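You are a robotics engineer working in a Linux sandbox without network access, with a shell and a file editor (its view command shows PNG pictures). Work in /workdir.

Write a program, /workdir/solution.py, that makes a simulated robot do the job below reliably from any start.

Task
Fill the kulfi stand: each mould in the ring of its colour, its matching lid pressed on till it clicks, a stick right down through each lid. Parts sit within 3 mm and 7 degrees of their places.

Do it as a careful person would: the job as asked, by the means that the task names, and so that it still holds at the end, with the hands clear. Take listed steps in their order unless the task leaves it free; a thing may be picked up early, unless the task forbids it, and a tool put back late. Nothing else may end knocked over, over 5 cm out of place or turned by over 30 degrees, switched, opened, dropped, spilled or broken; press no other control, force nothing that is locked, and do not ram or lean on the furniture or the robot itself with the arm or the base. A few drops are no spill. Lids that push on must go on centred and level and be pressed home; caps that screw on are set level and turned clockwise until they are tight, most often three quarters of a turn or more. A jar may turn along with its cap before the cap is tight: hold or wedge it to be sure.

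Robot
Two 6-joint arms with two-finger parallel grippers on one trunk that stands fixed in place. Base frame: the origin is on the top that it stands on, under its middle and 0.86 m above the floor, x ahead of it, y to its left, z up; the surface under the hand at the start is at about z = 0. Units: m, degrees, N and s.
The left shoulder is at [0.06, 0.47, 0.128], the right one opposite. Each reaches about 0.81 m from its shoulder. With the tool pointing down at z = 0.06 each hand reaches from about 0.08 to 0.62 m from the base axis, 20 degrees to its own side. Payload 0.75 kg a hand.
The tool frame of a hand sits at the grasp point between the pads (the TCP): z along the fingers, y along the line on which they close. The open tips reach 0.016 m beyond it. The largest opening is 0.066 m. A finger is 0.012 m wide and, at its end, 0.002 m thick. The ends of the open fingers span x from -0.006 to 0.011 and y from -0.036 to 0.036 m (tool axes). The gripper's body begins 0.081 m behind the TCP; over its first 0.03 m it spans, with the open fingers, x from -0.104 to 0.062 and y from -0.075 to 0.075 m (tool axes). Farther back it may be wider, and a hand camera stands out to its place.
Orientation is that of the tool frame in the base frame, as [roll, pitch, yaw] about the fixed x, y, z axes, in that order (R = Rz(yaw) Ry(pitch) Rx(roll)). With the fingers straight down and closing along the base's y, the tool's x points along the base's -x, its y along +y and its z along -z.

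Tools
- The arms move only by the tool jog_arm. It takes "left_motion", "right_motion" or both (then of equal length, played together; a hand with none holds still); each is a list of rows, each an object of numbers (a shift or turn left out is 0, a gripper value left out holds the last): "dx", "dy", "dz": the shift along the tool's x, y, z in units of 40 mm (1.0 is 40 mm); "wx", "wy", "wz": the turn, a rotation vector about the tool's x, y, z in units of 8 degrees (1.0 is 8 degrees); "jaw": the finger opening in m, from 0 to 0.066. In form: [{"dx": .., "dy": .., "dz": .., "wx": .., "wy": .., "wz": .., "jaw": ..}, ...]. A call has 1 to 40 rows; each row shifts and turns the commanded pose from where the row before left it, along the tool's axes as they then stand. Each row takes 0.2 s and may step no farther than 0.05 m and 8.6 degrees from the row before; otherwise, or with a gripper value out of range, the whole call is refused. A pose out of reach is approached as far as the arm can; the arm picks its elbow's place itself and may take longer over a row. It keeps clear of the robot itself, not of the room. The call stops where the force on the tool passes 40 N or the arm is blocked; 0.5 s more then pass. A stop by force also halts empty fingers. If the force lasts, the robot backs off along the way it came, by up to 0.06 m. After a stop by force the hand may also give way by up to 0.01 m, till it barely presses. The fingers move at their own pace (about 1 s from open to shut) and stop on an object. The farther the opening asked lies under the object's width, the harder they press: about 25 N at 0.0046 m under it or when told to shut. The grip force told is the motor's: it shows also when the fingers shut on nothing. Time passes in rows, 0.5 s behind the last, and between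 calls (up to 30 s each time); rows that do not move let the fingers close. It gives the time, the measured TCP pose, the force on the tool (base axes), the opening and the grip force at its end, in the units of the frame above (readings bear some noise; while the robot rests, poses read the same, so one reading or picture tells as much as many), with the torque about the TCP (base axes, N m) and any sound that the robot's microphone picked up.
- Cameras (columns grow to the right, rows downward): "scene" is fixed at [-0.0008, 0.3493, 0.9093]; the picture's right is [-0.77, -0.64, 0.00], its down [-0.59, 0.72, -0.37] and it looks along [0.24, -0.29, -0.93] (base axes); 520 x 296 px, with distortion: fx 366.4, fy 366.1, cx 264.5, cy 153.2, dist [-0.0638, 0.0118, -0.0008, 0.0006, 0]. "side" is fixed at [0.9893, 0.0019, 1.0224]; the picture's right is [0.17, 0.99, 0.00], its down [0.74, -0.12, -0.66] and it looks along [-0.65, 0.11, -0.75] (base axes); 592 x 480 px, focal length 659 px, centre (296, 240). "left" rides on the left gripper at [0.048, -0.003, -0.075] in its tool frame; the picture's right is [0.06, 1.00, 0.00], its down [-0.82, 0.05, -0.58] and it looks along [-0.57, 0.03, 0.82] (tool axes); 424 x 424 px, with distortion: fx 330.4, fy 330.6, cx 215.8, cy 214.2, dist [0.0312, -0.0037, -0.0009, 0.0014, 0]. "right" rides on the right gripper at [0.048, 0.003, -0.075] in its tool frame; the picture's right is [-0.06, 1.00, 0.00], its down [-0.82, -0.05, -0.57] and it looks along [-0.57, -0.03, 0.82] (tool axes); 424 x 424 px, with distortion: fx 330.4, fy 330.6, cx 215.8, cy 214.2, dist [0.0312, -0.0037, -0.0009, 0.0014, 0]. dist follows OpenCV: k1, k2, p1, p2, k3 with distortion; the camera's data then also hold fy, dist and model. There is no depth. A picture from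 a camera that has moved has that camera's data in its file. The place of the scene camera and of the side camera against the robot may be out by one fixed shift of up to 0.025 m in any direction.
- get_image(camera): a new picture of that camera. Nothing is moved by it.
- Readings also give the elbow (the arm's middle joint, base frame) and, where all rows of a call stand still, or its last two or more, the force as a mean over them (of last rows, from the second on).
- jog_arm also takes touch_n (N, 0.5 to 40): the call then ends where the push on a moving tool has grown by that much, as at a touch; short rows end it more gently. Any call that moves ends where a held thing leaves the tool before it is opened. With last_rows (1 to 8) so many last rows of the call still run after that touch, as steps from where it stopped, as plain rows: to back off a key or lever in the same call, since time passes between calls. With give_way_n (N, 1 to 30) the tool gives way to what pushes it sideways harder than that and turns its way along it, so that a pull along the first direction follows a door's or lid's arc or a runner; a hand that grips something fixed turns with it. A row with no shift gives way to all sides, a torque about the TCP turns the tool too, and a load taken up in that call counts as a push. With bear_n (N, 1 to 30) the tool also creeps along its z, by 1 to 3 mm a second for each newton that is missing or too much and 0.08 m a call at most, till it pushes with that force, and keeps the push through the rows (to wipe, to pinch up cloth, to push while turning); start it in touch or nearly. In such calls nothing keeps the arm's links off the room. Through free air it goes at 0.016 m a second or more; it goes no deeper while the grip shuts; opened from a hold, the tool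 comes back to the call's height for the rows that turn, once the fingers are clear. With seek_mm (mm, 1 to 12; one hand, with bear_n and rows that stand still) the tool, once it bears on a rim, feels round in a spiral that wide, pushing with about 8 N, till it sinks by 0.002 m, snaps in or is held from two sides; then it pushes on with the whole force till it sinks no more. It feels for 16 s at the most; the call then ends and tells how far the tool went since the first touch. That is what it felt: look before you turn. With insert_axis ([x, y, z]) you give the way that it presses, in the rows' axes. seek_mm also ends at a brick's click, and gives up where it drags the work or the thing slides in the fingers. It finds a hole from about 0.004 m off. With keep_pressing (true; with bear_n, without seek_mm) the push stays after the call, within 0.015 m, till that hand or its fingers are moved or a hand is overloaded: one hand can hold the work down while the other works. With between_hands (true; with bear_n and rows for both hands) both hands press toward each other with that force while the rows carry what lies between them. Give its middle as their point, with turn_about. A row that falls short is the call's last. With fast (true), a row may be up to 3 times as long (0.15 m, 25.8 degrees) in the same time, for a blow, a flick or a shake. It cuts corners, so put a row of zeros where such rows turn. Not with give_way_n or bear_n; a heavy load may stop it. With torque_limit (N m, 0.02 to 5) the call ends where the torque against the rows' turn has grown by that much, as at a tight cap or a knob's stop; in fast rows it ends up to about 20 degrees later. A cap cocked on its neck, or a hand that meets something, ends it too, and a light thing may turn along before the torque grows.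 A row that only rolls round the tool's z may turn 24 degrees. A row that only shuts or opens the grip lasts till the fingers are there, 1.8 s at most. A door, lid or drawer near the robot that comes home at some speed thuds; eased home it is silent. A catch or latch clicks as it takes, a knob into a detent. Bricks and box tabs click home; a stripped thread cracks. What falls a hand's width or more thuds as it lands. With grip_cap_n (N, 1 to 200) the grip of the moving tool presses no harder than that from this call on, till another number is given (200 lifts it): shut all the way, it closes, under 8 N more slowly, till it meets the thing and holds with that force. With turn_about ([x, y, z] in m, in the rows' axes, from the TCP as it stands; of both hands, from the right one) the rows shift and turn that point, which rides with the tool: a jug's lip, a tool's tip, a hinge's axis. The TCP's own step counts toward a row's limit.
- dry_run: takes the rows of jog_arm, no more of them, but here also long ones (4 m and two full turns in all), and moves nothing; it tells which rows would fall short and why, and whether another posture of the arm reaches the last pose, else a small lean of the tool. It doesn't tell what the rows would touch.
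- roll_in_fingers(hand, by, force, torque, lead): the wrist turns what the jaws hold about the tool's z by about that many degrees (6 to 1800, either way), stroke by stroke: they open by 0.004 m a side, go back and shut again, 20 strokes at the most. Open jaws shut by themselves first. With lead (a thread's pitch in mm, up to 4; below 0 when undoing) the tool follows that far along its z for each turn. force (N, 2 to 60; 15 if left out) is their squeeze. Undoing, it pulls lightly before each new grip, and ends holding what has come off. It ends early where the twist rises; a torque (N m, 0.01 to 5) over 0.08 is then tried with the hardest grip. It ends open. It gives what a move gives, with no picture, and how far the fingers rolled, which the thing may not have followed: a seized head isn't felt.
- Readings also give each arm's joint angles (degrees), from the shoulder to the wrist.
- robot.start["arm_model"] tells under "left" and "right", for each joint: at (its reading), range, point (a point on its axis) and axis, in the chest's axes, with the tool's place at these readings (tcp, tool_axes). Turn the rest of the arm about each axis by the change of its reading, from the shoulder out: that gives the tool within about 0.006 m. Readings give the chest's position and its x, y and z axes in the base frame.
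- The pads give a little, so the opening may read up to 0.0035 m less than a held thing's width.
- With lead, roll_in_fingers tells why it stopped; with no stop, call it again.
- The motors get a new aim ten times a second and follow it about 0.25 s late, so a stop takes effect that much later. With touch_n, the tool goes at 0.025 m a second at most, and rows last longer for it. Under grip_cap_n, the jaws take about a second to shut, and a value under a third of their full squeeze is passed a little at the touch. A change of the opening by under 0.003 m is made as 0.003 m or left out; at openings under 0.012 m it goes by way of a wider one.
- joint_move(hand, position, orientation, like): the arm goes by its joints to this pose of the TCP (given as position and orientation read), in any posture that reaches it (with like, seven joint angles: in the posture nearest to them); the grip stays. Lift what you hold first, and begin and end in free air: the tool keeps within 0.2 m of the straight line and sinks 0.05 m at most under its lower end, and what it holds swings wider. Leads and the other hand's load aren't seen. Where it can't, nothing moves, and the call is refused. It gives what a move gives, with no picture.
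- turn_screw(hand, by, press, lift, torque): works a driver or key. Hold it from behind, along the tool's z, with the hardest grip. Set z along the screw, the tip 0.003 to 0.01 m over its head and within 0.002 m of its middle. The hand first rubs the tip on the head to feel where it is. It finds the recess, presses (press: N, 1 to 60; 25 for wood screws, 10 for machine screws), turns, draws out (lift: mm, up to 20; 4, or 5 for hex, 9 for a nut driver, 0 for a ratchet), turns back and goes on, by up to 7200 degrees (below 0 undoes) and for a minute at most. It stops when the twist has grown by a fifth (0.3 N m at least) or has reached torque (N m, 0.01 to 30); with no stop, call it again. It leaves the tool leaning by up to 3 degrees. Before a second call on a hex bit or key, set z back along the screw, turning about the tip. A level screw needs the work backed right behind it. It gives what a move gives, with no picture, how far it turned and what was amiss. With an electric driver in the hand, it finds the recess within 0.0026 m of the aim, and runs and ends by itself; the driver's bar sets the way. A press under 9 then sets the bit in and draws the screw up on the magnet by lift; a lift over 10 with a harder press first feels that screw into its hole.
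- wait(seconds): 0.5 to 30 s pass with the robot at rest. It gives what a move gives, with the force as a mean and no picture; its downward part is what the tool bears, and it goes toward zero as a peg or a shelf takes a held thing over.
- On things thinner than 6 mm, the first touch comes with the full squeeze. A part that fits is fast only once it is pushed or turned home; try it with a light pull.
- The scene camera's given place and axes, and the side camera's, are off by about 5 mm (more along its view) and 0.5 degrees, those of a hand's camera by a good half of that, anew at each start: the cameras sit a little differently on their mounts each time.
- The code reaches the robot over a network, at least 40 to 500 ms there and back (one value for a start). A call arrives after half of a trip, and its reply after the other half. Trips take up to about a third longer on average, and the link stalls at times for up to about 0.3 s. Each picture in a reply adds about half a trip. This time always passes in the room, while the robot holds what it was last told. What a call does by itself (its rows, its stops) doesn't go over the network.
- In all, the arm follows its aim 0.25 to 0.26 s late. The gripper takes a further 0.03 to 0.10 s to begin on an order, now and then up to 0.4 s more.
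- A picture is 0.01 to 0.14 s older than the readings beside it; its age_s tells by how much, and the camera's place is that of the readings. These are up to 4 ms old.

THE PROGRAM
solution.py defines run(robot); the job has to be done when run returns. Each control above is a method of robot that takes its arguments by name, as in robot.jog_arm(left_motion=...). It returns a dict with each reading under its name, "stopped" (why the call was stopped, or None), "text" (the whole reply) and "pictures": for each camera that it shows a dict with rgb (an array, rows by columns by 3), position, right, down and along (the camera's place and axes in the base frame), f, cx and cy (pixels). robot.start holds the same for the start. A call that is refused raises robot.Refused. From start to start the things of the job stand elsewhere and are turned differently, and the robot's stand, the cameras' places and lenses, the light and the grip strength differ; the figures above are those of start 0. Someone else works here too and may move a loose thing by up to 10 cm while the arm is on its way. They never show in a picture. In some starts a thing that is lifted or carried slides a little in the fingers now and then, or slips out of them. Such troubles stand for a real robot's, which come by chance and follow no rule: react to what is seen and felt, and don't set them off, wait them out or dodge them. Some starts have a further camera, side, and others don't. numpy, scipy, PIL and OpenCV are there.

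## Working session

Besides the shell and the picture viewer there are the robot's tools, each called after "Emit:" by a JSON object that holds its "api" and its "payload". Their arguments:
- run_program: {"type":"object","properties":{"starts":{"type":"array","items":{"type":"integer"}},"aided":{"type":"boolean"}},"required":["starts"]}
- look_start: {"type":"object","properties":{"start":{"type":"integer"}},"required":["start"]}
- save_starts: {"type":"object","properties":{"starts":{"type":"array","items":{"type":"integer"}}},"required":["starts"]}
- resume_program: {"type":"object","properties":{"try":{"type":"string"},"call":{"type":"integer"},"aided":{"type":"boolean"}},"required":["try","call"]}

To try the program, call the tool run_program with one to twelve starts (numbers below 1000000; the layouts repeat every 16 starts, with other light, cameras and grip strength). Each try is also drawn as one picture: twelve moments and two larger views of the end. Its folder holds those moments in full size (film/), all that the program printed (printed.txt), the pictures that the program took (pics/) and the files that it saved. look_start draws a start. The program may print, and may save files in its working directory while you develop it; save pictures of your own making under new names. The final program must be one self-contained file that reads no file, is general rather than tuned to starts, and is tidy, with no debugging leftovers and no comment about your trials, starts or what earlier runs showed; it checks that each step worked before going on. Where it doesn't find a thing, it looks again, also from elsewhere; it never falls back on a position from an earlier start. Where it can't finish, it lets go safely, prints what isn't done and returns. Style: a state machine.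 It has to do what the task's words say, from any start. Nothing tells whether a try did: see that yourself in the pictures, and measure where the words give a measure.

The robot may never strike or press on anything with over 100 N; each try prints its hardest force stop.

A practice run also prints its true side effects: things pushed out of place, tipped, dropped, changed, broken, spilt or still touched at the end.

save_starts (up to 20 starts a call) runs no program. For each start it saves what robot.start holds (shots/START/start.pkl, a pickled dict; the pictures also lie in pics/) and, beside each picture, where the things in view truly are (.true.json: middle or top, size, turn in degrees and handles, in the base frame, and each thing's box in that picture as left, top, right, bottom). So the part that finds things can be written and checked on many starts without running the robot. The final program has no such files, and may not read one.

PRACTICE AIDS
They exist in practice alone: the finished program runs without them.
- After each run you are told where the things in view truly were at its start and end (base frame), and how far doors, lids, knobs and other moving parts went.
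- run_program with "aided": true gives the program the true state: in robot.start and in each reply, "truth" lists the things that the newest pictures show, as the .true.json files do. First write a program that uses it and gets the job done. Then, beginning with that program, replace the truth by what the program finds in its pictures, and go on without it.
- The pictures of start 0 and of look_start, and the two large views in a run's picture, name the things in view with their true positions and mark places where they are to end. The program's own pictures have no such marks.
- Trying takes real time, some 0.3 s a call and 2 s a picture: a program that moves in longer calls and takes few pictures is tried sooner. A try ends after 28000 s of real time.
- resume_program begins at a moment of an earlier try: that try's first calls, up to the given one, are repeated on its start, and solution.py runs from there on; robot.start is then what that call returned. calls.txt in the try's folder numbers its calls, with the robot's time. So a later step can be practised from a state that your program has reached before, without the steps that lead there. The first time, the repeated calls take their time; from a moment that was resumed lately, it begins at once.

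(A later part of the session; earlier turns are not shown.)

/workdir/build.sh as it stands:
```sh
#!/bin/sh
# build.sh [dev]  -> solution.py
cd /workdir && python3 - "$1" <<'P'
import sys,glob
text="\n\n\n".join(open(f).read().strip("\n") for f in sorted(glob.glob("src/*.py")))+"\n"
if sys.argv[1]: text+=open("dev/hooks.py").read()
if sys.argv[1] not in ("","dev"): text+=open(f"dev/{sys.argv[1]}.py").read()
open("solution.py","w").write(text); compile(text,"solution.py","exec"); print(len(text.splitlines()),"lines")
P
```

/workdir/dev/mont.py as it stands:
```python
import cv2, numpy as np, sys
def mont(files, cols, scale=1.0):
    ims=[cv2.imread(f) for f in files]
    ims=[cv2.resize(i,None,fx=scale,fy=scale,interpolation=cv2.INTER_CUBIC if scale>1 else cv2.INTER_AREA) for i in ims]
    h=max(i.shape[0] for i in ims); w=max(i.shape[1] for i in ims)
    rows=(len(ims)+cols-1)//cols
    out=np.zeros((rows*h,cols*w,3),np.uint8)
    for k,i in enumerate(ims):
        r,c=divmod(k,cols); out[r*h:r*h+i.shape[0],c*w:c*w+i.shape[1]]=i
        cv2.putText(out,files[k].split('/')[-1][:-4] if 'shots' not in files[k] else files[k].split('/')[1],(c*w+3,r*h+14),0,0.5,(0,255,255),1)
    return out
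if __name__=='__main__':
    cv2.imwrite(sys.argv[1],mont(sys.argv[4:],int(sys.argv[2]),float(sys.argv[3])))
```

```bash
cd /workdir && cat src/c_hand.py
```

```text
# ----------------------------------------------------------------------------------------- hand

OPEN = 0.066
GRIP_POINT, TIP_Z = np.array([0.003, 0.0, 0.005]), 0.0155      # the pads' middle and the fingertips, in the tool frame
PLAY = np.radians([0.13, 0.6, 0.42, 0.1, 0.17, 0.12])  # how far friction holds each joint behind its aim
SAG = np.radians([0.0, 0.72, 0.45, 0.0, 0.0, 0.0])     # how far the arm's weight pulls it off its aim
STIFFNESS = np.array([100, 250, 260, 40, 100, 40])     # of the joints, in N m per radian

# How a held part is sought, round by round: swung about the pads, and slid along the tool's x and z.
SLIPS = (((0, -4, 4), [(0, 0)]),
         ((-8, 8, -13, 13, -19, 19), [(0, 0)]),
         ((0, -8, 8), [(0, -0.006), (0, 0.006), (-0.005, 0), (0.005, 0)]),
         ((*range(26, 95, 8), *range(-26, -95, -8)), [(0, 0)]))


class Setback(Exception):
    """A step did not work out."""


def finger_pieces(gap):
    """Each finger as the corners of a convex body, in the tool frame."""
    corners = [(x, y, TIP_Z) for x in (-0.003, 0.0095) for y in (0.0, 0.003)]
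    corners += [(x, y, -0.055) for x in (-0.016, 0.030) for y in (0.0, 0.016)]
    return [(np.array(corners) + [0, gap / 2, 0]) * [1, side, 1] for side in (1, -1)]


def row(start, end):
    """The row of a call that leads from one pose to another."""
    step = start.inverse() @ end
    values = np.append(step.p / 0.04, np.degrees(to_rotvec(step.R)) / 8)
    return dict(zip(("dx", "dy", "dz", "wx", "wy", "wz"), values.tolist()))


class Hand:
    """One arm with its gripper and camera. Poses are true ones, corrected by the calibration."""

    def __init__(self, robot, side):
        self.robot, self.side, self.chain = robot, side, Chain(side)
        self.errors = np.zeros(13)    # joint zeros (6), camera shift (3) and turn (3), height
        self.clicks = 0
        self.take(robot.start)
        self.way = np.zeros(6)        # the direction in which each joint last moved
        self.aimed = self.led(self.joints)
        self.mount = self.chain.forward(self.joints).inverse() @ camera_pose(robot.start["pictures"][side])

    def take(self, reply):
        read = Pose(np.array(reply[f"{self.side}_position"], float),
                    Rotation.from_euler("xyz", reply[f"{self.side}_orientation"], degrees=True).as_matrix())
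        told = np.radians(np.delete(reply[f"{self.side}_joint angles"], 2))
        exact = self.chain.inverse(read, told)
        self.joints = exact if exact is not None and np.abs(exact - told).max() < 0.02 else told
        self.gap = reply[f"{self.side}_finger_gap"]
        self.force = np.array(reply[f"{self.side}_ft_force"], float)
        self.clicks += any(sound in str(reply.get("heard")) for sound in ("snap", "click"))
        self.stopped = reply.get("stopped")

    def pose_at(self, joints):
        return self.chain.forward(joints + self.errors[:6]).shifted(self.errors[12] * UP)

    def camera_at(self, joints):
        return self.pose_at(joints) @ Pose(self.errors[6:9], from_rotvec(self.errors[9:12])) @ self.mount

    def joints_for(self, pose, near=None):
        joints = self.chain.inverse(pose.shifted(-self.errors[12] * UP), near)
        return None if joints is None else joints - self.errors[:6]

    def raised(self, joints, height):
        """This posture lifted: straight up where the arm reaches that, else about the shoulder."""
        pose = self.pose_at(joints)
        lifted = self.joints_for(pose.shifted(height * UP), joints)
        if Chain.allows(lifted) and np.abs(lifted - joints).max() < 0.9:
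            return lifted
        return joints - [0, height / max(flat_distance(pose.p, self.chain.shoulder), 0.3), 0, 0, 0, 0]

    @property
    def pose(self):
        return self.pose_at(self.joints)

    def sees(self, held):
        """Does the camera show the foot of a part that is held like this, clear of the rest of it?"""
        foot, top = self.mount.inverse().apply([held.foot, held.at(held.height)])
        apart = angle_between(foot, top) > {"mould": 13, "lid": 0, "stick": 13}[held.kind]
        return apart and np.abs(foot[:2]).max() < 0.58 * foot[2]

    def look(self):
        """A view from the hand's camera, with the fingers blanked out."""
        picture = self.robot.get_image(camera=self.side)["pictures"][self.side]
        joints = self.chain.inverse(camera_pose(picture) @ self.mount.inverse(), self.joints)
        if joints is not None and np.abs(joints - self.joints).max() < 0.03:
            self.joints = joints
        view = View(picture, self.camera_at(self.joints))
        view.joints = self.joints
        view.hidden = grown(view.silhouette([self.pose.apply(piece) for piece in finger_pieces(self.gap)]), 7)
        return view

    def fit_held(self, view, held, clutter):
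        """Find how a part lies in the fingers now. It may have slid, and it may have swung about the pads."""
        pads, best, best_merit = self.pose @ Pose(GRIP_POINT, np.eye(3)), None, 0.55
        for swings, slides in SLIPS:
            for swing, (x, z) in product(swings, slides):
                guess = held.turned(GRIP_POINT, rot_y(np.radians(swing))).shifted([x, 0, z]).carried(self.pose)
                fit = fit_part([view], guess, (0.0015, 0.0008, 0.002), (1.5, 3, 1.5), (16, 10, 6, 3, 2), clutter, pads)
                merit = fit.quality * min(fit.seen / 0.3, 1) - 0.05 * any((swing, x, z)) - 0.001 * abs(swing)
                if merit > best_merit:
                    best, best_merit = fit.part.carried(self.pose.inverse()), merit
            if best_merit > 0.87:
                break
        return best

    def rows(self, path, jaw=None):
        """The rows of a call that lead the commanded pose through these joint angles."""
        poses = [self.chain.forward(self.aimed)]
        for joints in path:
            start, end = poses[-1], self.chain.forward(joints)
            whole = start.inverse() @ end
            count = int(max(np.linalg.norm(whole.p) / 0.048, np.linalg.norm(to_rotvec(whole.R)) / 0.145)) + 1
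            poses += [start.blend(end, (k + 1) / count) for k in range(count)]
        rows = list(map(row, poses, poses[1:]))
        if jaw is not None:
            rows[0]["jaw"] = float(np.clip(jaw, 0, OPEN))
        return rows

    def follow(self, path, jaw=None, **options):
        """Command these joint angles one after the other."""
        rows = self.rows(path, jaw)
        for first in range(0, len(rows), 40):
            self.take(self.robot.jog_arm(**{f"{self.side}_motion": rows[first:first + 40]}, **options))
            if self.stopped:
                self.aimed = self.joints
                raise Setback(self.stopped)
        self.aimed = path[-1]

    def line_path(self, target, step):
        """Joint angles along a straight line, eased at its ends."""
        origin, path = self.pose, [self.joints]
        turn = np.degrees(np.linalg.norm(to_rotvec(origin.R.T @ target.R)))
        for share in ease(int(1.4 * max(np.linalg.norm(target.p - origin.p) / step, turn / 6)) + 1):
            path.append(self.joints_for(origin.blend(target, share), path[-1]))
            if path[-1] is None:
                raise Setback("out of reach")
        return path[1:]

    def reaches(self, target):
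        """Does the robot's own check allow this pose?"""
        joints = self.joints_for(target)
        poses = [self.chain.forward(q) for q in [self.aimed, *joint_path([self.joints, self.raised(joints, 0.08), joints], 45)]]
        reply = self.robot.dry_run(**{f"{self.side}_motion": list(map(row, poses, poses[1:]))})
        short_rows = reply.get(f"{self.side} hand would fall short", "").split(" (")[0]
        return not short_rows.endswith(f" {len(poses) - 1}")

    def led(self, joints):
        """The aim that brings the arm to this posture in spite of its friction and weight."""
        reach = flat_distance(backed_off(self.chain.forward(joints), TOOL_LENGTH).p, self.chain.shoulder)
        return joints + (self.way * PLAY - SAG) * [1, reach / 0.35, 1, 1, 1, 1]

    def glide(self, path, jaw=None, **options):
        """Follow a path through free air. The command is never told, so it is learnt from where the arm ends."""
        aims, before = [], self.joints
        for joints in path:
            moves = np.abs(joints - before) > 0.001
            self.way, before = np.where(moves, np.sign(joints - before), self.way), np.where(moves, joints, before)
            aims.append(self.led(joints))
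        self.follow(aims, jaw, **options)
        if np.linalg.norm(self.pose.p - self.pose_at(path[-1]).p) > 0.02:
            self.aimed = self.joints
            raise Setback("the arm fell short")
        self.aimed = self.aimed + 0.35 * (self.joints - path[-1])

    def line(self, target, step=0.03, jaw=None, **options):
        self.glide(self.line_path(target, step), jaw, **options)

    def rise(self, height):
        """Go up, straight as far as the arm reaches that."""
        if Chain.allows(self.joints_for(self.pose.shifted(height * UP), self.joints)):
            self.line(self.pose.shifted(height * UP), 0.012)
        else:
            self.glide(joint_path([self.joints, self.raised(self.joints, height)], 3))

    def settle(self, target, point, tolerance):
        """Come down to a pose; anew, as long as the joints' friction leaves this point of the tool beside its place."""
        for attempt in range(4):
            if attempt:
                self.line(target.shifted(0.006 * UP), 0.01)
            self.line(target, 0.006, touch_n=10)
            if flat_distance(self.pose.apply(point), target.apply(point)) < tolerance:
                return

    def lower(self, target, force):
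        """Go to a pose, unless the tool meets this force on the way. Gives by how much it stayed above."""
        try:
            self.line(target, 0.005, touch_n=force)
            if self.pose.p[2] > target.p[2] + 0.0025 and self.force[2] < force / 2:
                self.line(target, 0.005, touch_n=force)
        except Setback:
            if not self.stopped or "left the tool" in self.stopped:
                raise
        return self.pose.p[2] - target.p[2]

    def push(self, rest, force):
        """From the joint angles at which the tool touches, push straight down with about this force."""
        height = self.chain.forward(rest).p[2]
        levers = np.array([self.chain.forward(rest + 1e-4 * e).p[2] - height for e in np.eye(6)]) / 1e-4
        self.follow([rest - force * levers / STIFFNESS] * 2)

    def jaws(self, gap, force=None):
        self.follow([self.aimed], gap, **({} if force is None else {"grip_cap_n": force}))

    def let_go(self, gap):
        """Take the load off the tool, so that it stays where it is, and open the fingers."""
        self.way = np.zeros(6)
        self.follow([self.led(self.joints)])
        self.jaws(gap)


def ease(count):
    return (1 - np.cos(np.pi * np.arange(1, count + 1) / count)) / 2


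def joint_path(stops, step=6.5):
    """Joint angles along a line through these postures, eased at its ends and at most `step` degrees apart."""
    legs = np.degrees(np.abs(np.diff(stops, axis=0)) * [1.6, 1.8, 1.4, 1, 1, 1]).max(1)
    run = np.append(0, np.cumsum(legs + 1e-6))
    marks = run[-1] * ease(int(np.pi / 2 * run[-1] / step) + 2)
    return list(np.column_stack([np.interp(marks, run, angles) for angles in np.transpose(stops)]))


class Calibration:
    """Finds the arm's joint zeros, its camera's seat and the stand's place from views of the rings."""

    SPREAD = np.array([0.012, 0.012, 0.012, 0.035, 0.035, 0.035] + [0.003] * 3 + [0.006] * 3
                      + [0.003, 0.05, 0.05, 0.2])

    def __init__(self, hand, stand):
        self.hand, self.stand, self.views = hand, stand, []
        self.first = np.append(stand.centre[:2], np.radians(stand.heading))
        self.x = np.zeros(16)

    def adopt(self, x):
        self.hand.errors = x[:13] * self.SPREAD[:13]
        x0, y0, heading = self.first + x[13:] * self.SPREAD[13:]
        self.stand.centre, self.stand.heading = np.array([x0, y0, RING_TOP]), np.degrees(heading)
        for view, _ in self.views:
            view.camera = self.hand.camera_at(view.joints)

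    def misses(self, x):
        self.adopt(x)
        return np.concatenate([((view.project(self.stand.pose.apply(m[:, :3])) - m[:, 3:5]) * m[:, 5:]).sum(1)
                               for view, m in self.views])

    def solve(self, scale):
        self.x = least_squares(lambda x: np.append(self.misses(x) * 0.5, x), self.x, loss="soft_l1", f_scale=scale).x
        self.adopt(self.x)

    def add(self, view):
        """Take one more view into account. Gives whether it showed enough of the rings."""
        found = {colour: find_ring(view, colour, self.stand.ring(colour).foot, 0.03) for colour in COLOURS}
        centres = [np.concatenate([self.stand.local(colour), view.project(place), normal])
                   for colour, place in found.items() if place is not None for normal in np.eye(2)]
        if len(centres) < 4:
            return False
        self.views.append((view, np.array(centres * 10)))
        self.solve(3.0)
        for reach in (6, 3):
            self.views[-1] = (view, np.vstack([ring_marks(view, self.stand, colour, reach) for colour in COLOURS]))
            self.solve(0.5)
        return True

    @property
    def error(self):
        """The usual distance, in pixels, between the rings' edges and where they should lie."""
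        return float(np.median(np.abs(self.misses(self.x))))
```

```bash
cd /workdir && cat src/d_plan.py
```

```text
# ------------------------------------------------------------------------------------- planning

def box_points(*spans):
    """Points on the faces of a box that has these spans along x, y and z."""
    grid = np.stack(np.meshgrid(*[np.linspace(a, b, int((b - a) / 0.016) + 2) for a, b in spans]), -1).reshape(-1, 3)
    return grid[np.any((grid == grid.min(0)) | (grid == grid.max(0)), axis=1)]


def finger_points(gap):
    return np.vstack([piece[:4] + share * (piece[4:] - piece[:4])
                      for piece in finger_pieces(gap) for share in np.linspace(0, 1.35, 12)])


def outside(excess):
    """The signed distance from a body, given by how far a point exceeds each of its bounds."""
    return np.linalg.norm(np.maximum(excess, 0), axis=0) + np.minimum(np.max(excess, axis=0), 0)


HAND_BODY = np.vstack([box_points((-0.035, 0.035), (-0.075, 0.075), (-0.111, -0.081)),     # the fingers' rail
                       box_points((-0.104, 0.062), (-0.03, 0.03), (-0.125, -0.081)),       # bracket and camera
                       box_points((-0.035, 0.035), (-0.035, 0.035), (-0.24, -0.125))])     # wrist
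SIGHT = unit([-0.48, 0.0, 0.88])       # in the tool frame: the line from the camera that the fingers leave free
BACK_OFF, HOVER = 0.07, 0.025


@dataclass(frozen=True)
class Handling:
    """How a kind of part is taken: where along it, how wide and how hard, and what opening shows a hold."""
    heights: tuple      # the first for putting it in place, the others only for moving it to a better spot
    opening: float
    force: float
    hold: tuple
    lift: float

    @property
    def height(self):
        return self.heights[0]


HANDLING = {"mould": Handling((0.066, 0.045, 0.03, 0.018), OPEN, 22, (0.027, 0.046), 0.05),
            "lid": Handling((0.016,), 0.036, 22, (0.010, 0.018), 0.04),
            "stick": Handling((0.096,), 0.036, 22, (0.009, 0.016), 0.055)}


class Area:
    """The work area around the stand. Anything may stand beyond it, so the arm stays inside."""

    def __init__(self, stand):
        across = toward(stand.heading - 90)
        self.pose = Pose(stand.centre * [1, 1, 0], rot_z(np.radians(stand.heading - 90 * np.sign(across[0]))))
        self.far, self.wide = 0.225, 0.38

    def local(self, points):
        return self.pose.inverse().apply(points)

    def holds(self, place, level):
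        """Can a part rest there: on the top within reach of the work, or else on the stand?"""
        x, y, _ = self.local(place)
        if level > BOARD_TOP:
            return abs(x) < STAND_SIZE[1] and abs(y) < STAND_SIZE[0] / 2 + 0.02
        return -0.4 < x < self.far + 0.05 and abs(y) < self.wide + 0.03

    def take_in(self, part):
        x, y, _ = self.local(part.middle)
        self.far, self.wide = max(self.far, x + 0.05), max(self.wide, abs(y) + 0.1)


class Planner:
    """Chooses poses and paths that the arm reaches with ease and that keep clear of all that is known."""

    def __init__(self, hand, area, parts, failed_grips=()):
        self.hand, self.area, self.failed_grips = hand, area, failed_grips
        shoulder = hand.chain.shoulder * [1, 1, 0]
        cones = [(shoulder, UP, 0.016, 0.11, 0.11), (shoulder, UP, 0.17, 0.07, 0.07),
                 (shoulder - [0.12, 0, 0], UP, 0.07, 0.07, 0.07),
                 (np.zeros(3), UP, 0.07, 0.055, 0.04), (np.zeros(3), unit([-0.25, 0, 1]), 0.9, 0.03, 0.03)]
        for part in parts:
            for piece in SHAPES[part.kind]:
                radii, heights = np.transpose(piece)
                ends = radii if len(piece) == 2 else [radii.max()] * 2
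                cones.append((part.at(heights[0]), part.axis, heights[-1] - heights[0], *ends))
        self.cones = [np.array(column) for column in zip(*cones)]

    def room(self, points):
        """How far the nearest of these points is from the robot's base and mast, the things and the area's bounds."""
        foot, axis, length, low, high = self.cones
        along = points @ axis.T - (foot * axis).sum(1)
        apart = (points ** 2).sum(1)[:, None] - 2 * points @ foot.T + (foot ** 2).sum(1) - along ** 2
        radial = np.sqrt(np.maximum(apart, 0)) - low - (high - low) * np.clip(along / length, 0, 1)
        x, y, z = self.area.local(points).T
        stand = [np.abs(x) - STAND_SIZE[1] / 2, np.abs(y) - STAND_SIZE[0] / 2, z - RING_TOP]
        return min(outside([radial, np.maximum(-along, along - length)]).min(), outside(stand).min(),
                   self.area.far - x.max(), self.area.wide - np.abs(y).max())

    def slack(self, joints, gap, held=None, free=False):
        """The room that the arm has in this posture; in `free` flight the fingers also keep off the top."""
        pose, chain = self.hand.pose_at(joints), self.hand.chain
        body, fingers = pose.apply(HAND_BODY), pose.apply(finger_points(gap))
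        if held is not None:
            fingers = np.vstack([fingers, *held.carried(pose).pieces(10)])
        upper = chain.elbow(joints) - chain.shoulder
        ahead = np.vstack([body[HAND_BODY[:, 2] > -0.13], fingers]) - chain.shoulder
        off_arm = np.linalg.norm(ahead - np.clip(ahead @ upper / (upper @ upper), 0, 1)[:, None] * upper, axis=1).min()
        wrist_out = flat_distance(backed_off(pose, TOOL_LENGTH).p, chain.shoulder)
        return min(self.room(body) - 0.006, body[:, 2].min() - BOARD_TOP - 0.006, self.room(fingers) + 0.003,
                   fingers[:, 2].min() - BOARD_TOP if free else 1.0,
                   off_arm - 0.05, self.off_base(pose) - 0.165, wrist_out - 0.05)

    def off_base(self, pose):
        return np.linalg.norm(backed_off(pose, 0.06).p - self.hand.chain.shoulder + 0.078 * UP)

    def easiest(self, options):
        """The cheapest of these (cost, pose) pairs. Near the arm's base, the robot is asked whether it gets there."""
        for cost, pose in sorted(options, key=lambda pair: pair[0]):
            if cost < np.inf and (self.off_base(pose) > 0.205 or self.hand.reaches(pose)):
                return cost, pose
        return np.inf, None

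    def strain(self, poses, gap, held=None, free=False):
        """How awkward a run of poses is for the arm; infinite where it cannot take them."""
        postures = [self.hand.joints_for(pose) for pose in poses]
        if not all(Chain.allows(q) and abs(q[4]) > 0.2 and q[4] * postures[0][4] > 0 for q in postures):
            return np.inf
        _, lift, elbow, roll, pitch, twist = np.degrees(postures).T
        cramp = np.maximum([-30 - lift, 45 - elbow, elbow - 150, 35 - np.abs(pitch)], 0)
        cost = (((cramp / 18) ** 2).sum(0) + (roll / 70) ** 2 + (twist / 250) ** 2).max()
        slack = min(self.slack(joints, gap, held, free) for joints in postures)
        outreach = max(self.area.local(pose.apply(HAND_BODY))[:, 0].max() for pose in poses) - self.area.far + 0.055
        return np.inf if slack < 0.004 else cost + 4 * max(1 - slack / 0.025, 0) ** 2 + (max(outreach, 0) / 0.013) ** 2

    def grip(self, part, lean, height=None, side=0):
        """The easiest pose that takes a part with the fingers at this angle to its axis, with its cost."""
        handling, found = HANDLING[part.kind], []
        for turn in range(0, 360, 15):
            grip = grip_pose(part, frame_about(part.axis) @ aim(turn, lean), height or handling.height, side)
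            if grip is not None:
                poses = [grip, backed_off(grip), grip.shifted(handling.lift * UP)]
                failures = sum(np.linalg.norm(other.p - grip.p) < 0.015 and np.trace(other.R.T @ grip.R) > 2.92
                               for other in self.failed_grips)
                found.append((self.strain(poses, handling.opening) + (grip.R[2, 1] / 0.3) ** 2 + 6 * failures, grip))
        return self.easiest(found)

    def release(self, held, goal, rise):
        """The easiest pose that sets a held part down as `goal`, coming from `rise` above, with its cost."""
        upright, opening = turn_onto(held.axis, UP), HANDLING[held.kind].opening
        poses = [pose_for(held, goal, frame_about(goal.axis) @ rot_z(np.radians(turn)) @ upright)
                 for turn in range(0, 360, 15)]
        return self.easiest((self.strain([pose, pose.shifted(rise * UP), backed_off(pose, 0.04)], opening)
                             + (pose.R[2, 1] / 0.3) ** 2 + (tips_under_board(pose, opening) / 0.003) ** 2, pose)
                            for pose in poses if pose.R[2, 2] < 0.05)

    def transfer(self, part, goal, rise, leans=range(-100, 101, 5)):
        """The grip that best serves to bring a part to its seat, with its cost; no grip if there is none."""
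        best = (np.inf, None)
        for lean in sorted(leans, key=abs):
            cost = (lean / 40) ** 2
            if cost > best[0]:
                break
            strain, grip = self.grip(part, lean)
            if grip is not None:
                held = part.carried(grip.inverse())
                blind = goal.sunk > 0 and not self.hand.sees(held)
                cost += strain + self.release(held, goal, rise)[0] + blind * (20 if part.kind == "stick" else 8)
                best = min(best, (cost, grip), key=lambda pair: pair[0])
        return best

    def errand(self, part, seat, rise):
        """A grip for a part; and, where no grip serves its seat well, a spot to lay it down on for a second grip."""
        cost, grip = self.transfer(part, seat, rise)
        if cost > (10 if part.kind == "mould" else 16):
            lying = part.kind == "stick" or part.kind == "mould" and part.tilt > 45
            spots = [(self.transfer(spot, seat, rise, (0, -35, 35, -55, 55, -65, 65))[0], spot)
                     for spot in self.spots(part) if (spot.tilt > 45) == lying]
            for side in (0,) if grip else (0, 1, -1):
                if relay := self.relay(part, side, sorted(spots, key=lambda pair: pair[0]), min(1.5 * cost, 60)):
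                    return relay
        if grip is None:
            raise Setback(f"the {part.name} cannot be reached")
        return grip, None

    def relay(self, part, side, spots, most):
        """The best grip and spot for laying a part down anew; each spot comes with the cost of going on from it."""
        handling, best = HANDLING[part.kind], None
        level = spots[0][1].tilt if spots else 0
        grips = [(strain + 40 * abs(height - handling.height) + ((abs(lean) - level) / 30) ** 2, grip)
                 for height in handling.heights for lean in range(-150, 151, 10)
                 for strain, grip in [self.grip(part, lean, height, side)]]
        for (strain, grip), (onward, spot) in product(sorted(grips, key=lambda pair: pair[0])[:24], spots):
            if strain + onward < most:
                cost = strain + onward + self.release(part.carried(grip.inverse()), spot, HOVER)[0]
                if cost < most:
                    most, best = cost, (grip, spot)
        return best

    def spots(self, part):
        """The ways in which a part can be left just over the roomiest places on the board."""
        places = [self.area.pose.apply([x, y, BOARD_TOP + 0.0015])
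                  for x in (-0.095, 0.095) for y in np.arange(-0.15, 0.2, 0.05)]
        places = sorted((place for place in places if flat_distance(place, self.hand.chain.shoulder) > 0.21),
                        key=lambda place: 0.05 * place[0] - min(self.room(place[None] + 0.02 * UP), 0.06))
        ways = [way for way in attitudes(part.kind, part.colour) if way.tilt < 135][::2 if part.kind == "stick" else 1]
        spots = [way.shifted(place - way.middle * [1, 1, 0]) for place in places[:3] for way in ways]
        return [spot for spot in spots if self.room(np.vstack(spot.pieces(10))) > 0.01]

    def refuge(self, held):
        """The spot on which a held part is most easily left. A stick is stood on its point only as a last resort."""
        def cost(spot):
            return self.release(held, spot, HOVER)[0] + (1 if spot.tilt > 45 else 30 * (spot.kind == "stick"))

        spot = min(self.spots(held), key=cost, default=None)
        if spot is None or cost(spot) == np.inf:
            raise Setback(f"there is no place to leave the {held.name}")
        return spot

    def viewpoint(self, point, distance, heading, slant, held=None):
        """A pose from which the camera sees a point, looking about this way and this far off the vertical."""
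        best = (np.inf, None)
        options = [((swing / 35) ** 2 + (tip / 14) ** 2 + ((scale - 1) / 0.15) ** 2, swing, tip, scale)
                   for swing in range(-180, 180, 15) for tip in range(-20, 31, 10) for scale in (0.85, 1, 1.2)]
        for cost, swing, tip, scale in sorted(options):
            if cost > best[0]:
                break
            R = aim(heading + swing, slant + tip - angle_between(SIGHT, UP))
            pose = Pose(point - R @ (self.hand.mount.p + scale * distance * SIGHT), R)
            best = min(best, (cost + self.strain([pose], OPEN, held, free=True), pose), key=lambda pair: pair[0])
        return best[1]

    def route(self, target, gap, held=None):
        """The lowest path to a pose that has as much room as its two ends allow."""
        start, end = self.hand.joints, self.hand.joints_for(target)
        if end is None:
            raise Setback("out of reach")
        wanted = min(0.022, *(self.slack(joints, gap, held, free=True) - 0.002 for joints in (start, end)))
        best = (-np.inf, None)
        for height in (0.0, 0.03, 0.06, 0.1, 0.15, 0.2):
            top = max(self.hand.pose.p[2], target.p[2]) + height - 0.03
            stops = [self.hand.raised(joints, max(top - self.hand.pose_at(joints).p[2], height / 2)) for joints in (start, end)]
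            path = joint_path([start, *stops, end] if height else [start, end])
            slack = min(self.slack(joints, gap, held, free=True) for joints in path)
            best = max(best, (slack, path), key=lambda pair: pair[0])
            if slack >= wanted:
                break
        if best[0] < min(wanted, 0.003):
            raise Setback("no free way")
        return best[1]


def backed_off(pose, distance=BACK_OFF):
    return pose.shifted(-distance * pose.R[:, 2])


def pose_for(held, goal, R):
    """The tool pose, turned as nearly like R as may be, that puts a held part where `goal` is."""
    R = turn_onto(R @ held.axis, goal.axis) @ R
    return Pose(goal.foot - R @ held.foot, R)


def fingertips(pose, gap):
    return pose.apply(np.vstack([piece[:4] for piece in finger_pieces(gap)]))


def tips_under_board(pose, gap):
    """By how much a pose has to be raised for the fingertips to keep clear of the board."""
    return max(BOARD_TOP + 0.002 - fingertips(pose, gap)[:, 2].min(), 0.0)


def grip_pose(part, R, height, side):
    """The pose with this rotation that takes a part at this height, the fingertips just clear of what is under them.

    Where room is scarce, `side` (1 or -1) has one finger come down close beside the part.
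    """
    if R[2, 2] > -0.5:
        return None
    opening = HANDLING[part.kind].opening
    height -= 0.006 * (part.kind == "mould") * np.linalg.norm(np.cross(R[:, 2], part.axis))
    aside = side * (opening / 2 - part.radius(height) - 0.002)
    pose = Pose(part.at(height) - R @ (GRIP_POINT + [0, aside, 0]), R)
    tips = fingertips(pose, opening)
    if part.kind == "lid":
        over_disc = ((tips - part.at(LID_DISC)) @ part.axis).min()
        return pose.shifted((0.001 - over_disc) * part.axis) if R[:, 2] @ part.axis < -0.41 else None
    lift = max(part.bottom + 0.002 - tips[:, 2].min(), 0.0) if part.tilt > 45 else 0.0
    return pose.shifted(lift * UP) if lift < 0.008 else None
```

```bash
cd /workdir && cat src/e_job.py
```

```text
# ------------------------------------------------------------------------------------------ job

KINDS = ("mould", "lid", "stick")
DEPTH = {"mould": MOULD_DEPTH, "lid": LID_DEPTH, "stick": STICK_DEPTH}
SEAT_LEVEL = {"mould": RING_TOP - MOULD_DEPTH, "lid": 0.0835, "stick": 0.026}
MOST_TRIES, MOST_FUMBLES = 9, 4     # how often a step is taken up, and how often it may fail with one grip

# Where the camera looks, from the stand's middle (away from the robot, and to the worker's side),
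# then which way it looks and how far off the vertical.
TOUR = [(0.0, 0.0, 0, 20), (0.0, 0.09, 60, 8), (-0.14, 0.18, -30, 5), (-0.14, 0.18, -50, 30), (0.08, 0.18, -90, 5),
        (0.0, -0.09, -150, 5), (-0.16, -0.05, -90, 20), (0.0, -0.09, -90, 22), (0.02, -0.09, -55, 22)]


class State(Enum):
    PREPARE = auto()
    SURVEY = auto()
    CHOOSE = auto()
    APPROACH = auto()
    GRIP = auto()
    CARRY = auto()
    ENTER = auto()
    SET_DOWN = auto()
    CHECK = auto()
    PRESS = auto()
    RECOVER = auto()
    FINISH = auto()
    END = auto()


class Job:
    """The state machine. A step is a kind of part and the colour of the ring that it goes to."""

    def __init__(self, robot):
        self.robot = robot
        self.hand = self.stand = self.area = self.calibration = None
        self.loose, self.holders, self.failed_grips = [], [], []
        self.seated, self.begun, self.clicked, self.tries = {}, set(), set(), Counter()
        self.step = self.part = self.grip = self.spot = self.release = None
        self.gripped = self.held = None     # the part in the tool's frame: as it was taken, and as it was last seen
        self.clear = 0.0                    # how high the tool has to be before the part in it may move sideways
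        self.fumbles = self.surveys = 0
        self.surveyed = False

    def run(self):
        handlers = {State.PREPARE: self.prepare, State.SURVEY: self.survey, State.CHOOSE: self.choose,
                    State.APPROACH: self.approach, State.GRIP: self.take, State.CARRY: self.carry,
                    State.ENTER: self.enter, State.SET_DOWN: self.set_down, State.CHECK: self.check,
                    State.PRESS: self.press, State.RECOVER: self.recover, State.FINISH: self.finish}
        state, setbacks = State.PREPARE, 0
        while state is not State.END:
            try:
                state = handlers[state]()
            except (Setback, self.robot.Refused) as reason:
                print(f"{state.name.lower()}: {reason}")
                setbacks += 1
                hopeless = self.area is None or setbacks > (40 if self.held is None else 50)
                state = State.END if state is State.FINISH else State.FINISH if hopeless else State.RECOVER
        missing = [f"the {kind} at the {colour} ring" for kind in KINDS for colour in COLOURS
                   if not self.done((kind, colour))]
        print("Not done: " + ", ".join(missing) if missing else "The stand is filled.")

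    # ------------------------------------------------------------------------ what is known

    def done(self, step):
        return step in self.seated and (step[0] != "lid" or step in self.clicked)

    def below(self, step):
        """The ring and the parts that a step's part goes onto."""
        kind, colour = step
        steps = [(other, colour) for other in KINDS[:KINDS.index(kind)]]
        return [self.stand.ring(colour)] + [self.seated.get(lower) or self.seat(lower) for lower in steps]

    def seat(self, step):
        """The step's part as it is to end."""
        kind, colour = step
        foot = self.stand.ring(colour).foot * [1, 1, 0] + SEAT_LEVEL[kind] * UP
        return Part(kind, "wood" if kind == "stick" else colour, foot, UP, 0.0 if kind == "lid" else DEPTH[kind])

    def misfit(self, part, step):
        """How far a part's top is beside its place, and how far above it."""
        top = part.at(part.height) - self.seat(step).at(part.height)
        return np.hypot(top[0], top[1]), top[2]

    def in_place(self, part, step):
        beside, above = self.misfit(part, step)
        if part.kind == "lid" and step not in self.clicked:
            return beside < 0.006 and above < 0.0042 and part.tilt < 6.5
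        return beside < (0.004 if part.kind == "stick" else 0.003) and above < 0.0028 and part.tilt < 4

    def askew(self, part, step):
        """Is a part in or on its seat, so that it only has to be set straight and pushed home?"""
        beside, above = self.misfit(part, step)
        return step in self.clicked or beside < 0.02 and above < {"mould": 0.003, "lid": 0.006, "stick": 0.05}[part.kind]

    def note(self, part, step):
        """Take note of what has been found at a seat: the step's part, well or badly placed, or nothing."""
        self.seated.pop(step, None)
        if part is None:
            self.clicked.discard(step)
        elif self.in_place(part, step):
            self.seated[step] = part
        else:
            self.loose.append(part)

    def things(self):
        return self.loose + list(self.seated.values()) + self.holders

    def alike(self, part):
        """The other known things that share a part's colour."""
        rings = [self.stand.ring(colour) for colour in COLOURS]
        return [other for other in rings + self.things() if other.colour == part.colour and other is not part]

    def planner(self, spare=()):
        return Planner(self.hand, self.area, [part for part in self.things() if part not in spare], self.failed_grips)

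    def travel(self, pose, jaw=None):
        self.hand.glide(self.planner().route(pose, self.hand.gap if jaw is None else jaw, self.held), jaw)

    def look_at(self, point, distance, heading, slant):
        pose = self.planner().viewpoint(point, distance, heading, slant, self.held)
        if pose is None:
            raise Setback("no place to look from")
        self.travel(pose, OPEN if self.held is None else None)
        return self.hand.look()

    def examine(self, views, step, over=()):
        """The step's part, if the views show it in or on its seat; the mould may lean in its ring."""
        seat, ring = self.seat(step), self.stand.ring(step[1])
        if seat.kind == "stick":
            if (lid := self.examine(views, ("lid", ring.colour), [seat])) is None:
                return None
            seat = replace(seat, foot=lid.at(SEAT_LEVEL["stick"] - SEAT_LEVEL["lid"]), axis=lid.axis)
            pivot, leans, beside, tilt, clutter = lid.at(LID_HEIGHT), (), 0.0004, 1, []
        else:
            pivot, leans, beside, tilt = ring.foot, (6, 12), 0.002 if seat.kind == "lid" else 0.001, 3
            clutter = [*self.below(step), *over]
        rises = [0.001] if seat.kind == "lid" else np.arange(0, DEPTH[seat.kind], 0.006)
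        guesses = [replace(seat.shifted(rise * seat.axis), sunk=max(seat.sunk - rise, 0.0)) for rise in rises]
        guesses += [seat.turned(pivot, from_rotvec(np.radians(lean) * toward(way)))
                    for lean in leans for way in range(0, 360, 45)]
        search = Search(views, seat.colour, clutter[:1], self.area)
        guess = max(guesses, key=lambda part: search.score(part) - 0.006 * part.tilt)
        fit = fit_part(views, guess, (beside, beside, 0.002 if seat.kind == "lid" else 0.003), tilt, WIDE_REACHES,
                       clutter, Pose(pivot, frame_about(seat.axis)))
        return fit.part if fit.quality > 0.5 and search.score(fit.part) > 0.3 else None

    # ------------------------------------------------------------------------------- states

    def prepare(self):
        """Find the stand, choose the arm that is nearer to it, and send the other one out of the way."""
        hands = [Hand(self.robot, side) for side in ("left", "right")]
        self.stand = first_stand(self.robot, hands)
        self.hand, idle = sorted(hands, key=lambda hand: flat_distance(hand.chain.shoulder, self.stand.centre))
        park(idle)
        self.area, self.calibration = Area(self.stand), Calibration(self.hand, self.stand)
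        return State.SURVEY

    def survey(self):
        """Look over the whole work area, and find out anew what is seated and where the rest lies."""
        views, side = [], self.hand.chain.sign
        swing = (0, 25, -25)[self.surveys % 3]
        self.surveys += 1
        for across, along, heading, slant in TOUR:
            point = self.area.pose.apply([across, along * side, 0.04])
            views.append(self.look_at(point, 0.32, (heading + swing) * side, slant))
            if not self.tries:
                self.calibration.add(views[-1])
        close = {colour: [self.look_at(self.stand.ring(colour).at(0.035), 0.2, swing, 38)]
                 for colour in COLOURS if ("mould", colour) in self.begun}
        self.area = Area(self.stand)
        self.loose = []
        for colour in close:
            self.review(views + close[colour], colour)
        for colour in (*COLOURS, "wood"):
            known = [part for part in self.loose + list(self.seated.values()) if part.colour == colour]
            wanted = [kind for kind in KINDS for ring in COLOURS
                      if colour == ("wood" if kind == "stick" else ring)]
            for part in known:
                wanted.remove(part.kind)
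            search = Search(views, colour, known + [self.stand.ring(colour)] if colour in COLOURS else known, self.area)
            while wanted and (part := search.find(set(wanted))):
                wanted.remove(part.kind)
                self.loose.append(part)
        for part in self.loose:
            self.area.take_in(part)
        self.holders = self.holders or [replace(part, kind="holder", sunk=0.0) for part in self.loose
                                        if part.kind == "stick" and part.tilt < 10]
        self.surveyed = True
        return State.CHOOSE

    def review(self, views, colour):
        """Settle what the views show at one ring. The topmost part there vouches for those under it."""
        steps = [(kind, colour) for kind in KINDS if (kind, colour) in self.begun]
        while steps:
            step = steps.pop()
            part = self.examine(views, step)
            self.note(part, step)
            if part is not None:
                self.seated.update({lower: self.seat(lower) for lower in steps if lower not in self.seated})
                return

    def choose(self):
        """Take up the next step: all moulds first, upright ones before lying ones, then lids, then sticks."""
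        for kind in KINDS:
            steps = [(kind, colour) for colour in COLOURS if not self.done((kind, colour))
                     and self.tries[kind, colour] < MOST_TRIES
                     and all(self.done((other, colour)) for other in KINDS[:KINDS.index(kind)])]
            pairs = [(step, part) for step in steps
                     for part in ([self.seated[step]] if step in self.seated else self.loose)
                     if part.kind == kind and part.colour in ("wood", step[1])
                     and not any(self.askew(part, (kind, other)) for other in COLOURS if kind == "stick" and other != step[1])]
            if pairs:
                self.step, self.part = min(pairs, key=self.urgency)
                self.tries[self.step] += 1
                self.surveyed = False
                return State.PRESS if self.step in self.seated else State.APPROACH
            if steps:
                self.tries.update(steps * 2)
                return State.SURVEY
        return State.FINISH if self.surveyed else State.SURVEY

    def urgency(self, pair):
        (step, part), shoulder = pair, self.hand.chain.shoulder
        return (not self.askew(part, step), self.tries[step] // 2, part.tilt > 45,
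                flat_distance(self.seat(step).foot, shoulder), -flat_distance(part.foot, shoulder))

    def approach(self):
        """Plan a grip, go to it, and see that the part is still there."""
        part, seat = self.part, self.seat(self.step)
        planner = self.planner([part, *self.below(self.step)])
        self.grip, self.spot = planner.errand(part, seat, DEPTH[part.kind] + HOVER)
        self.failed_grips.append(self.grip)
        self.travel(backed_off(self.grip), OPEN)
        view = self.hand.look()
        if not self.still_there(view, part):
            return State.SURVEY
        clutter = [other for other in self.alike(part) if other.kind != "holder"]
        fit = fit_part([view], part, (0.002, 0.002, 0.0007), 1.5, WIDE_REACHES, clutter)
        if fit.quality > 0.6:
            self.loose[self.loose.index(part)] = self.part = fit.part
            self.grip = pose_for(part.carried(self.grip.inverse()), fit.part, self.grip.R)
        return State.GRIP

    def still_there(self, view, part):
        seen, filled, _ = view.overlap(part, view.labels(part.colour))
        return seen < 0.15 or filled > (0.5 if part.kind == "stick" else 0.7)

    def take(self):
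        """Close in on the part and grip it."""
        hand, part, handling = self.hand, self.part, HANDLING[self.part.kind]
        hand.line(backed_off(self.grip, 0.028), 0.015)
        if not self.still_there(hand.look(), part):
            raise Setback(f"the {part.name} is no longer there")
        hand.line(backed_off(self.grip, 0.02), 0.008, handling.opening)
        if hand.lower(self.grip, 9) > 0.003:
            raise Setback(f"something is in the way of the {part.name}")
        hand.jaws(0.0, handling.force)
        if not handling.hold[0] < hand.gap < handling.hold[1]:
            raise Setback(f"the {part.name} is not between the fingers")
        held = part.carried(hand.pose.inverse())
        self.gripped = self.held = replace(held, foot=held.foot * [1, 0, 1], axis=unit(held.axis * [1, 0, 1]), sunk=0.0)
        self.clear, self.fumbles = hand.pose.p[2] + max(handling.lift, part.sunk + 0.015), 0
        self.loose.remove(part)
        self.begun.add(self.step)
        self.failed_grips.pop()
        if self.askew(part, self.step):
            self.spot, self.release = None, pose_for(self.held, self.seat(self.step), hand.pose.R)
            return State.SET_DOWN
        return State.CARRY

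    def holds(self):
        return self.held is not None and HANDLING[self.held.kind].hold[0] < self.hand.gap < HANDLING[self.held.kind].hold[1]

    def measure_held(self, view, sunk=0.0):
        """Find anew how the part lies in the fingers. Gives how far that has turned it from what was known."""
        if not self.holds():
            raise Setback(f"the {self.held.name} has left the fingers")
        known = self.held
        for prior in (self.gripped, known):
            if (held := self.hand.fit_held(view, replace(prior, sunk=sunk), self.alike(known))) is not None:
                self.held = replace(held, sunk=0.0)
                return angle_between(known.axis, held.axis)
        raise Setback(f"the {known.name} cannot be made out in the fingers")

    def goal(self):
        """Where the held part is to be set down, straight under the mouth that takes it, and how deep it goes in."""
        if self.spot:
            return self.spot, 0.0
        seat, base = self.seat(self.step), self.below(self.step)[-1]
        return seat.shifted((base.at(base.height) - seat.foot) * [1, 1, 0]), DEPTH[seat.kind]

    def carry(self):
        """Bring the part over its goal, or over a free spot if it is held amiss, and see how it is held there."""
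        hand = self.hand
        if hand.pose.p[2] < self.clear - 0.003:
            hand.rise(self.clear - hand.pose.p[2])
        self.clear = 0.0
        goal, depth = self.goal()
        planner = self.planner(() if self.spot else self.below(self.step))
        cost, self.release = planner.release(self.held, goal, depth + HOVER)
        if cost == np.inf or self.fumbles >= MOST_FUMBLES and not self.spot:
            self.spot = self.planner().refuge(self.held)
            return State.CARRY
        self.travel(self.release.shifted((depth + HOVER) * UP))
        view = hand.look()
        try:
            if self.measure_held(view) > 6 and self.fumbles < 2 * MOST_FUMBLES:
                self.fumbles += 1
                return State.CARRY
        except Setback:
            if not self.spot or not self.holds():
                raise
        if goal.kind == "stick" and not self.spot:
            *under, lid = self.below(self.step)
            fit = fit_part([view], lid, (0.0015, 0.0015, 0.0004), 1.5, NEAR_REACHES, [*under, self.held.carried(hand.pose)])
            if fit.quality > 0.7:
                self.seated["lid", lid.colour] = fit.part
        self.release = pose_for(self.held, self.goal()[0], self.release.R)
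        return State.SET_DOWN if self.spot else State.ENTER

    def enter(self):
        """Centre the part over the mouth that takes it, and ease it in."""
        hand, (goal, depth) = self.hand, self.goal()
        hand.line(self.release.shifted((depth + 0.01) * UP), 0.008)
        if self.measure_held(hand.look()) > 4:
            raise Setback(f"the {goal.name} has turned in the fingers")
        self.release = pose_for(self.held, goal, self.release.R)
        self.clear = self.release.p[2] + depth + 0.012
        hand.settle(self.release.shifted((depth + 0.003) * UP), self.held.foot, 0.0008 if goal.kind == "lid" else 0.0013)
        if goal.kind != "lid":
            free = hand.force[2]
            if hand.lower(self.release.shifted((depth - 0.018) * UP), 8) > 0.003 or hand.force[2] > free + 6:
                raise Setback(f"the {goal.name} does not go in")
        if goal.kind == "stick" and self.measure_held(hand.look(), 0.018) > 6:
            raise Setback("the stick has been pushed aside")
        return State.SET_DOWN

    def set_down(self):
        """Let the part down all the way while feeling for resistance, let go and draw back."""
        hand, kind, clicks = self.hand, self.held.kind, self.hand.clicks
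        if self.spot:
            hand.lower(self.release.shifted(tips_under_board(self.release, HANDLING[kind].opening) * UP), 8)
        elif hand.lower(self.release.shifted(-0.001 * (kind == "stick") * UP), 16 if kind == "stick" else 9) > 0.005:
            raise Setback(f"the {self.held.name} does not go down")
        if kind == "lid" and hand.clicks > clicks:
            self.clicked.add(self.step)
        hand.let_go(HANDLING[kind].opening)
        placed, self.held = self.held.carried(hand.pose), None
        hand.line(backed_off(hand.pose, 0.04), 0.015)
        if self.spot:
            self.loose.append(placed)
            return State.SURVEY
        self.seated[self.step] = self.seat(self.step)
        return State.CHECK

    def check(self):
        """Look at the part that has just been set down or pressed."""
        seat = self.seat(self.step)
        view = self.look_at(seat.at(seat.height - 0.01), 0.18, heading_of(-self.hand.pose.R[:, 0]), 38)
        part = self.examine([view], self.step)
        if part is None or not self.in_place(part, self.step):
            return State.SURVEY
        self.seated[self.step] = part
        return State.CHOOSE

    def press(self):
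        """Press a lid with a fingertip on each side of its boss, harder and harder till it clicks."""
        hand, lid, clicks = self.hand, self.seated[self.step], self.hand.clicks
        level = self.seat(self.step).shifted((lid.middle - self.seat(self.step).foot) * [1, 1, 0] + 0.001 * UP)
        _, pose = self.planner([lid, *self.below(self.step)]).grip(level, 0)
        if pose is None:
            raise Setback(f"the {lid.name} cannot be reached")
        self.travel(pose.shifted(0.03 * UP), 0.028)
        hand.settle(pose.shifted(0.004 * UP), GRIP_POINT, 0.0012)
        hand.line(pose.shifted(-0.002 * UP), 0.004)
        rest = hand.aimed
        for force in range(6, 39, 4):
            hand.push(rest, force)
            if hand.clicks > clicks or hand.force[2] > 33:
                break
        # A lid that stays silent under two full presses, and lies level and low, was home already.
        if hand.clicks > clicks or self.tries["press", self.step]:
            self.clicked.add(self.step)
        self.tries["press", self.step] += 1
        self.failed_grips.append(pose)
        hand.follow([rest])
        hand.rise(0.04)
        return State.CHECK

    def recover(self):
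        """After a setback: go on with a part that is still held, else let go, draw back and look anew."""
        hand = self.hand
        self.fumbles += 1
        if self.holds() and self.fumbles < 3 * MOST_FUMBLES and self.step not in self.clicked:
            return State.CARRY
        self.held = None
        hand.let_go(min(hand.gap + 0.025, OPEN))
        hand.rise(0.04)
        return State.SURVEY

    def finish(self):
        if self.area is not None:
            self.travel(self.planner().viewpoint(self.stand.centre, 0.32, 0, 30))
        return State.END


def park(hand):
    """Lift a hand and take it to its own side, high over everything."""
    target = Pose(np.array([0.3, 0.46 * hand.chain.sign, 0.3]), aim(0))
    lifted = hand.raised(hand.joints, max(0.27 - hand.pose.p[2], 0.0))
    hand.glide(joint_path([hand.joints, lifted, hand.joints_for(target)]))


def first_stand(robot, hands):
    """Look for the stand: from the fixed cameras, again with the arms out of the way, then from the hands."""
    def views():
        fixed = [name for name in ("scene", "side") if name in robot.start["pictures"]]
        for name in fixed:
            yield View(robot.start["pictures"][name], camera_pose(robot.start["pictures"][name]))
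        for hand in hands:
            park(hand)
        for name in fixed:
            picture = robot.get_image(camera=name)["pictures"][name]
            yield View(picture, camera_pose(picture))
        for hand in hands:
            for y, heading in ((0.4, -30), (0.3, -60), (0.15, -30), (0.1, -90)):
                pose = Pose(np.array([0.25, y * hand.chain.sign, 0.28]), aim(heading * hand.chain.sign, -10))
                hand.glide(joint_path([hand.joints, hand.joints_for(pose)]))
                yield hand.look()
            park(hand)

    for view in views():
        if (stand := find_stand(view)) is not None:
            return stand
    raise Setback("the stand was not found")


def run(robot):
    Job(robot).run()
```

Emit:
{"api": "resume_program", "payload": {"try": "022_start103", "call": 109, "aided": true}}

```text
start 103: the program ran to its end; ended at 237 s after 15 calls; force stops 0; side effects: none; picture: runs/023_start103/film.png
truly, at the start (base frame, m): red kulfi mould middle [0.12, 0.07, 0.018], turned 85.0 degrees; kulfi stick middle [0.236, -0.074, 0.062], turned -90.0 degrees; yellow kulfi mould middle [0.12, 0.344, 0.018], turned 83.0 degrees; kulfi stick middle [0.296, -0.074, 0.062], turned -90.0 degrees; green kulfi mould middle [0.188, -0.046, 0.046], turned 9.0 degrees; kulfi stick middle [0.356, -0.074, 0.062], turned -90.0 degrees; blue kulfi mould middle [0.208, 0.219, 0.046], turned -147.0 degrees; kulfi stick middle [0.416, -0.075, 0.062], turned -90.0 degrees; red mould lid middle [0.355, 0.365, 0.02], turned -90.0 degrees; yellow mould lid middle [0.45, 0.038, 0.02], turned -159.0 degrees; green mould lid middle [0.265, 0.365, 0.02], turned -90.0 degrees; blue mould lid middle [0.438, 0.268, 0.02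], turned -173.0 degrees; kulfi stand middle [0.32, 0.15, 0.032], turned -90.0 degrees; coconut scraper crank middle [0.46, -0.227, 0.11], turned to 0.0 degrees (shut 0.0, open 360.0); coffee mill crank middle [0.58, -0.01, 0.114], turned to 0.0 degrees (shut 0.0, open 360.0); grey parts board middle [0.325, 0.15, 0.024], turned -90.0 degrees
truly, at the end (base frame, m): red kulfi mould middle [0.32, 0.252, 0.055], turned -127.0 degrees; kulfi stick middle [0.236, -0.074, 0.062], turned -90.0 degrees; yellow kulfi mould middle [0.222, 0.092, 0.026], turned 177.0 degrees; kulfi stick middle [0.296, -0.074, 0.062], turned -90.0 degrees; green kulfi mould middle [0.319, 0.116, 0.055], turned 9.0 degrees; kulfi stick middle [0.356, -0.074, 0.062], turned -90.0 degrees; blue kulfi mould middle [0.32, 0.049, 0.055], turned -153.0 degrees; kulfi stick middle [0.416, -0.075, 0.062], turned -90.0 degrees; red mould lid middle [0.355, 0.365, 0.02], turned -90.0 degrees; yellow mould lid middle [0.45, 0.038, 0.02], turned -159.0 degrees; green mould lid middle [0.265, 0.365, 0.02], turned -90.0 degrees; blue mould lid middle [0.438, 0.268, 0.02], turned -172.0 degrees; kulfi stand middle [0.32, 0.15, 0.032], turned -90.0 degrees; grey parts board middle [0.325, 0.15, 0.024], turned -90.0 degrees; spice box lid middle [0.3, -0.58, 0.072], turned -90.0 degrees; round spice box middle [0.3, -0.58, 0.028], turned -90.0 degrees
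truly, parts that move: coconut scraper crank turns from 0 (shut) to 360 (open) degrees: 0 at the start, 0 to 0 on the way, 0 at the end; coffee mill crank turns from 0 (shut) to 360 (open) degrees: 0 at the start, 0 to 0 on the way, 0 at the end; lime press lever turns from 0 (shut) to 100 (open) degrees: 100 at the start, 100 to 100 on the way, 100 at the end
0 ([0.121, 0.344, 0.069], 85) then [0.1513, 0.3324, 0.0847] 0.0313 17.3 None
4 ([0.124, 0.338, 0.082], 86) then [0.1663, 0.2995, 0.081] 0.0313 18.3 None
8 ([0.14, 0.298, 0.075], 92) then [0.1854, 0.2471, 0.0759] 0.0313 17.4 None
12 ([0.165, 0.235, 0.067], 96) then [0.2049, 0.1913, 0.0737] 0.0313 17.9 None
16 ([0.194, 0.171, 0.065], 93) then [0.219, 0.1464, 0.0752] 0.0313 18.1 None
20 ([0.216, 0.122, 0.068], 88) then [0.2233, 0.1238, 0.0669] 0.0313 17.9 None
24 ([0.226, 0.1, 0.061], 85) then [0.2226, 0.1243, 0.0577] 0.0 0.2 stopped in row 2 (left hand): the held thing left the tool; the commanded pose is now the measured one
```

```bash
cd /workdir && ls runs/023_start103 | head -30 && python3 dev/mont.py /tmp/m.png 4 0.6 runs/023_start103/b*.jpg; ./build.sh dev
```

```text
b00.jpg
b04.jpg
b08.jpg
b12.jpg
b16.jpg
b20.jpg
b24.jpg
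b99.jpg
calls.txt
film
film.png
pics
printed.txt
solution.py
1696 lines
```

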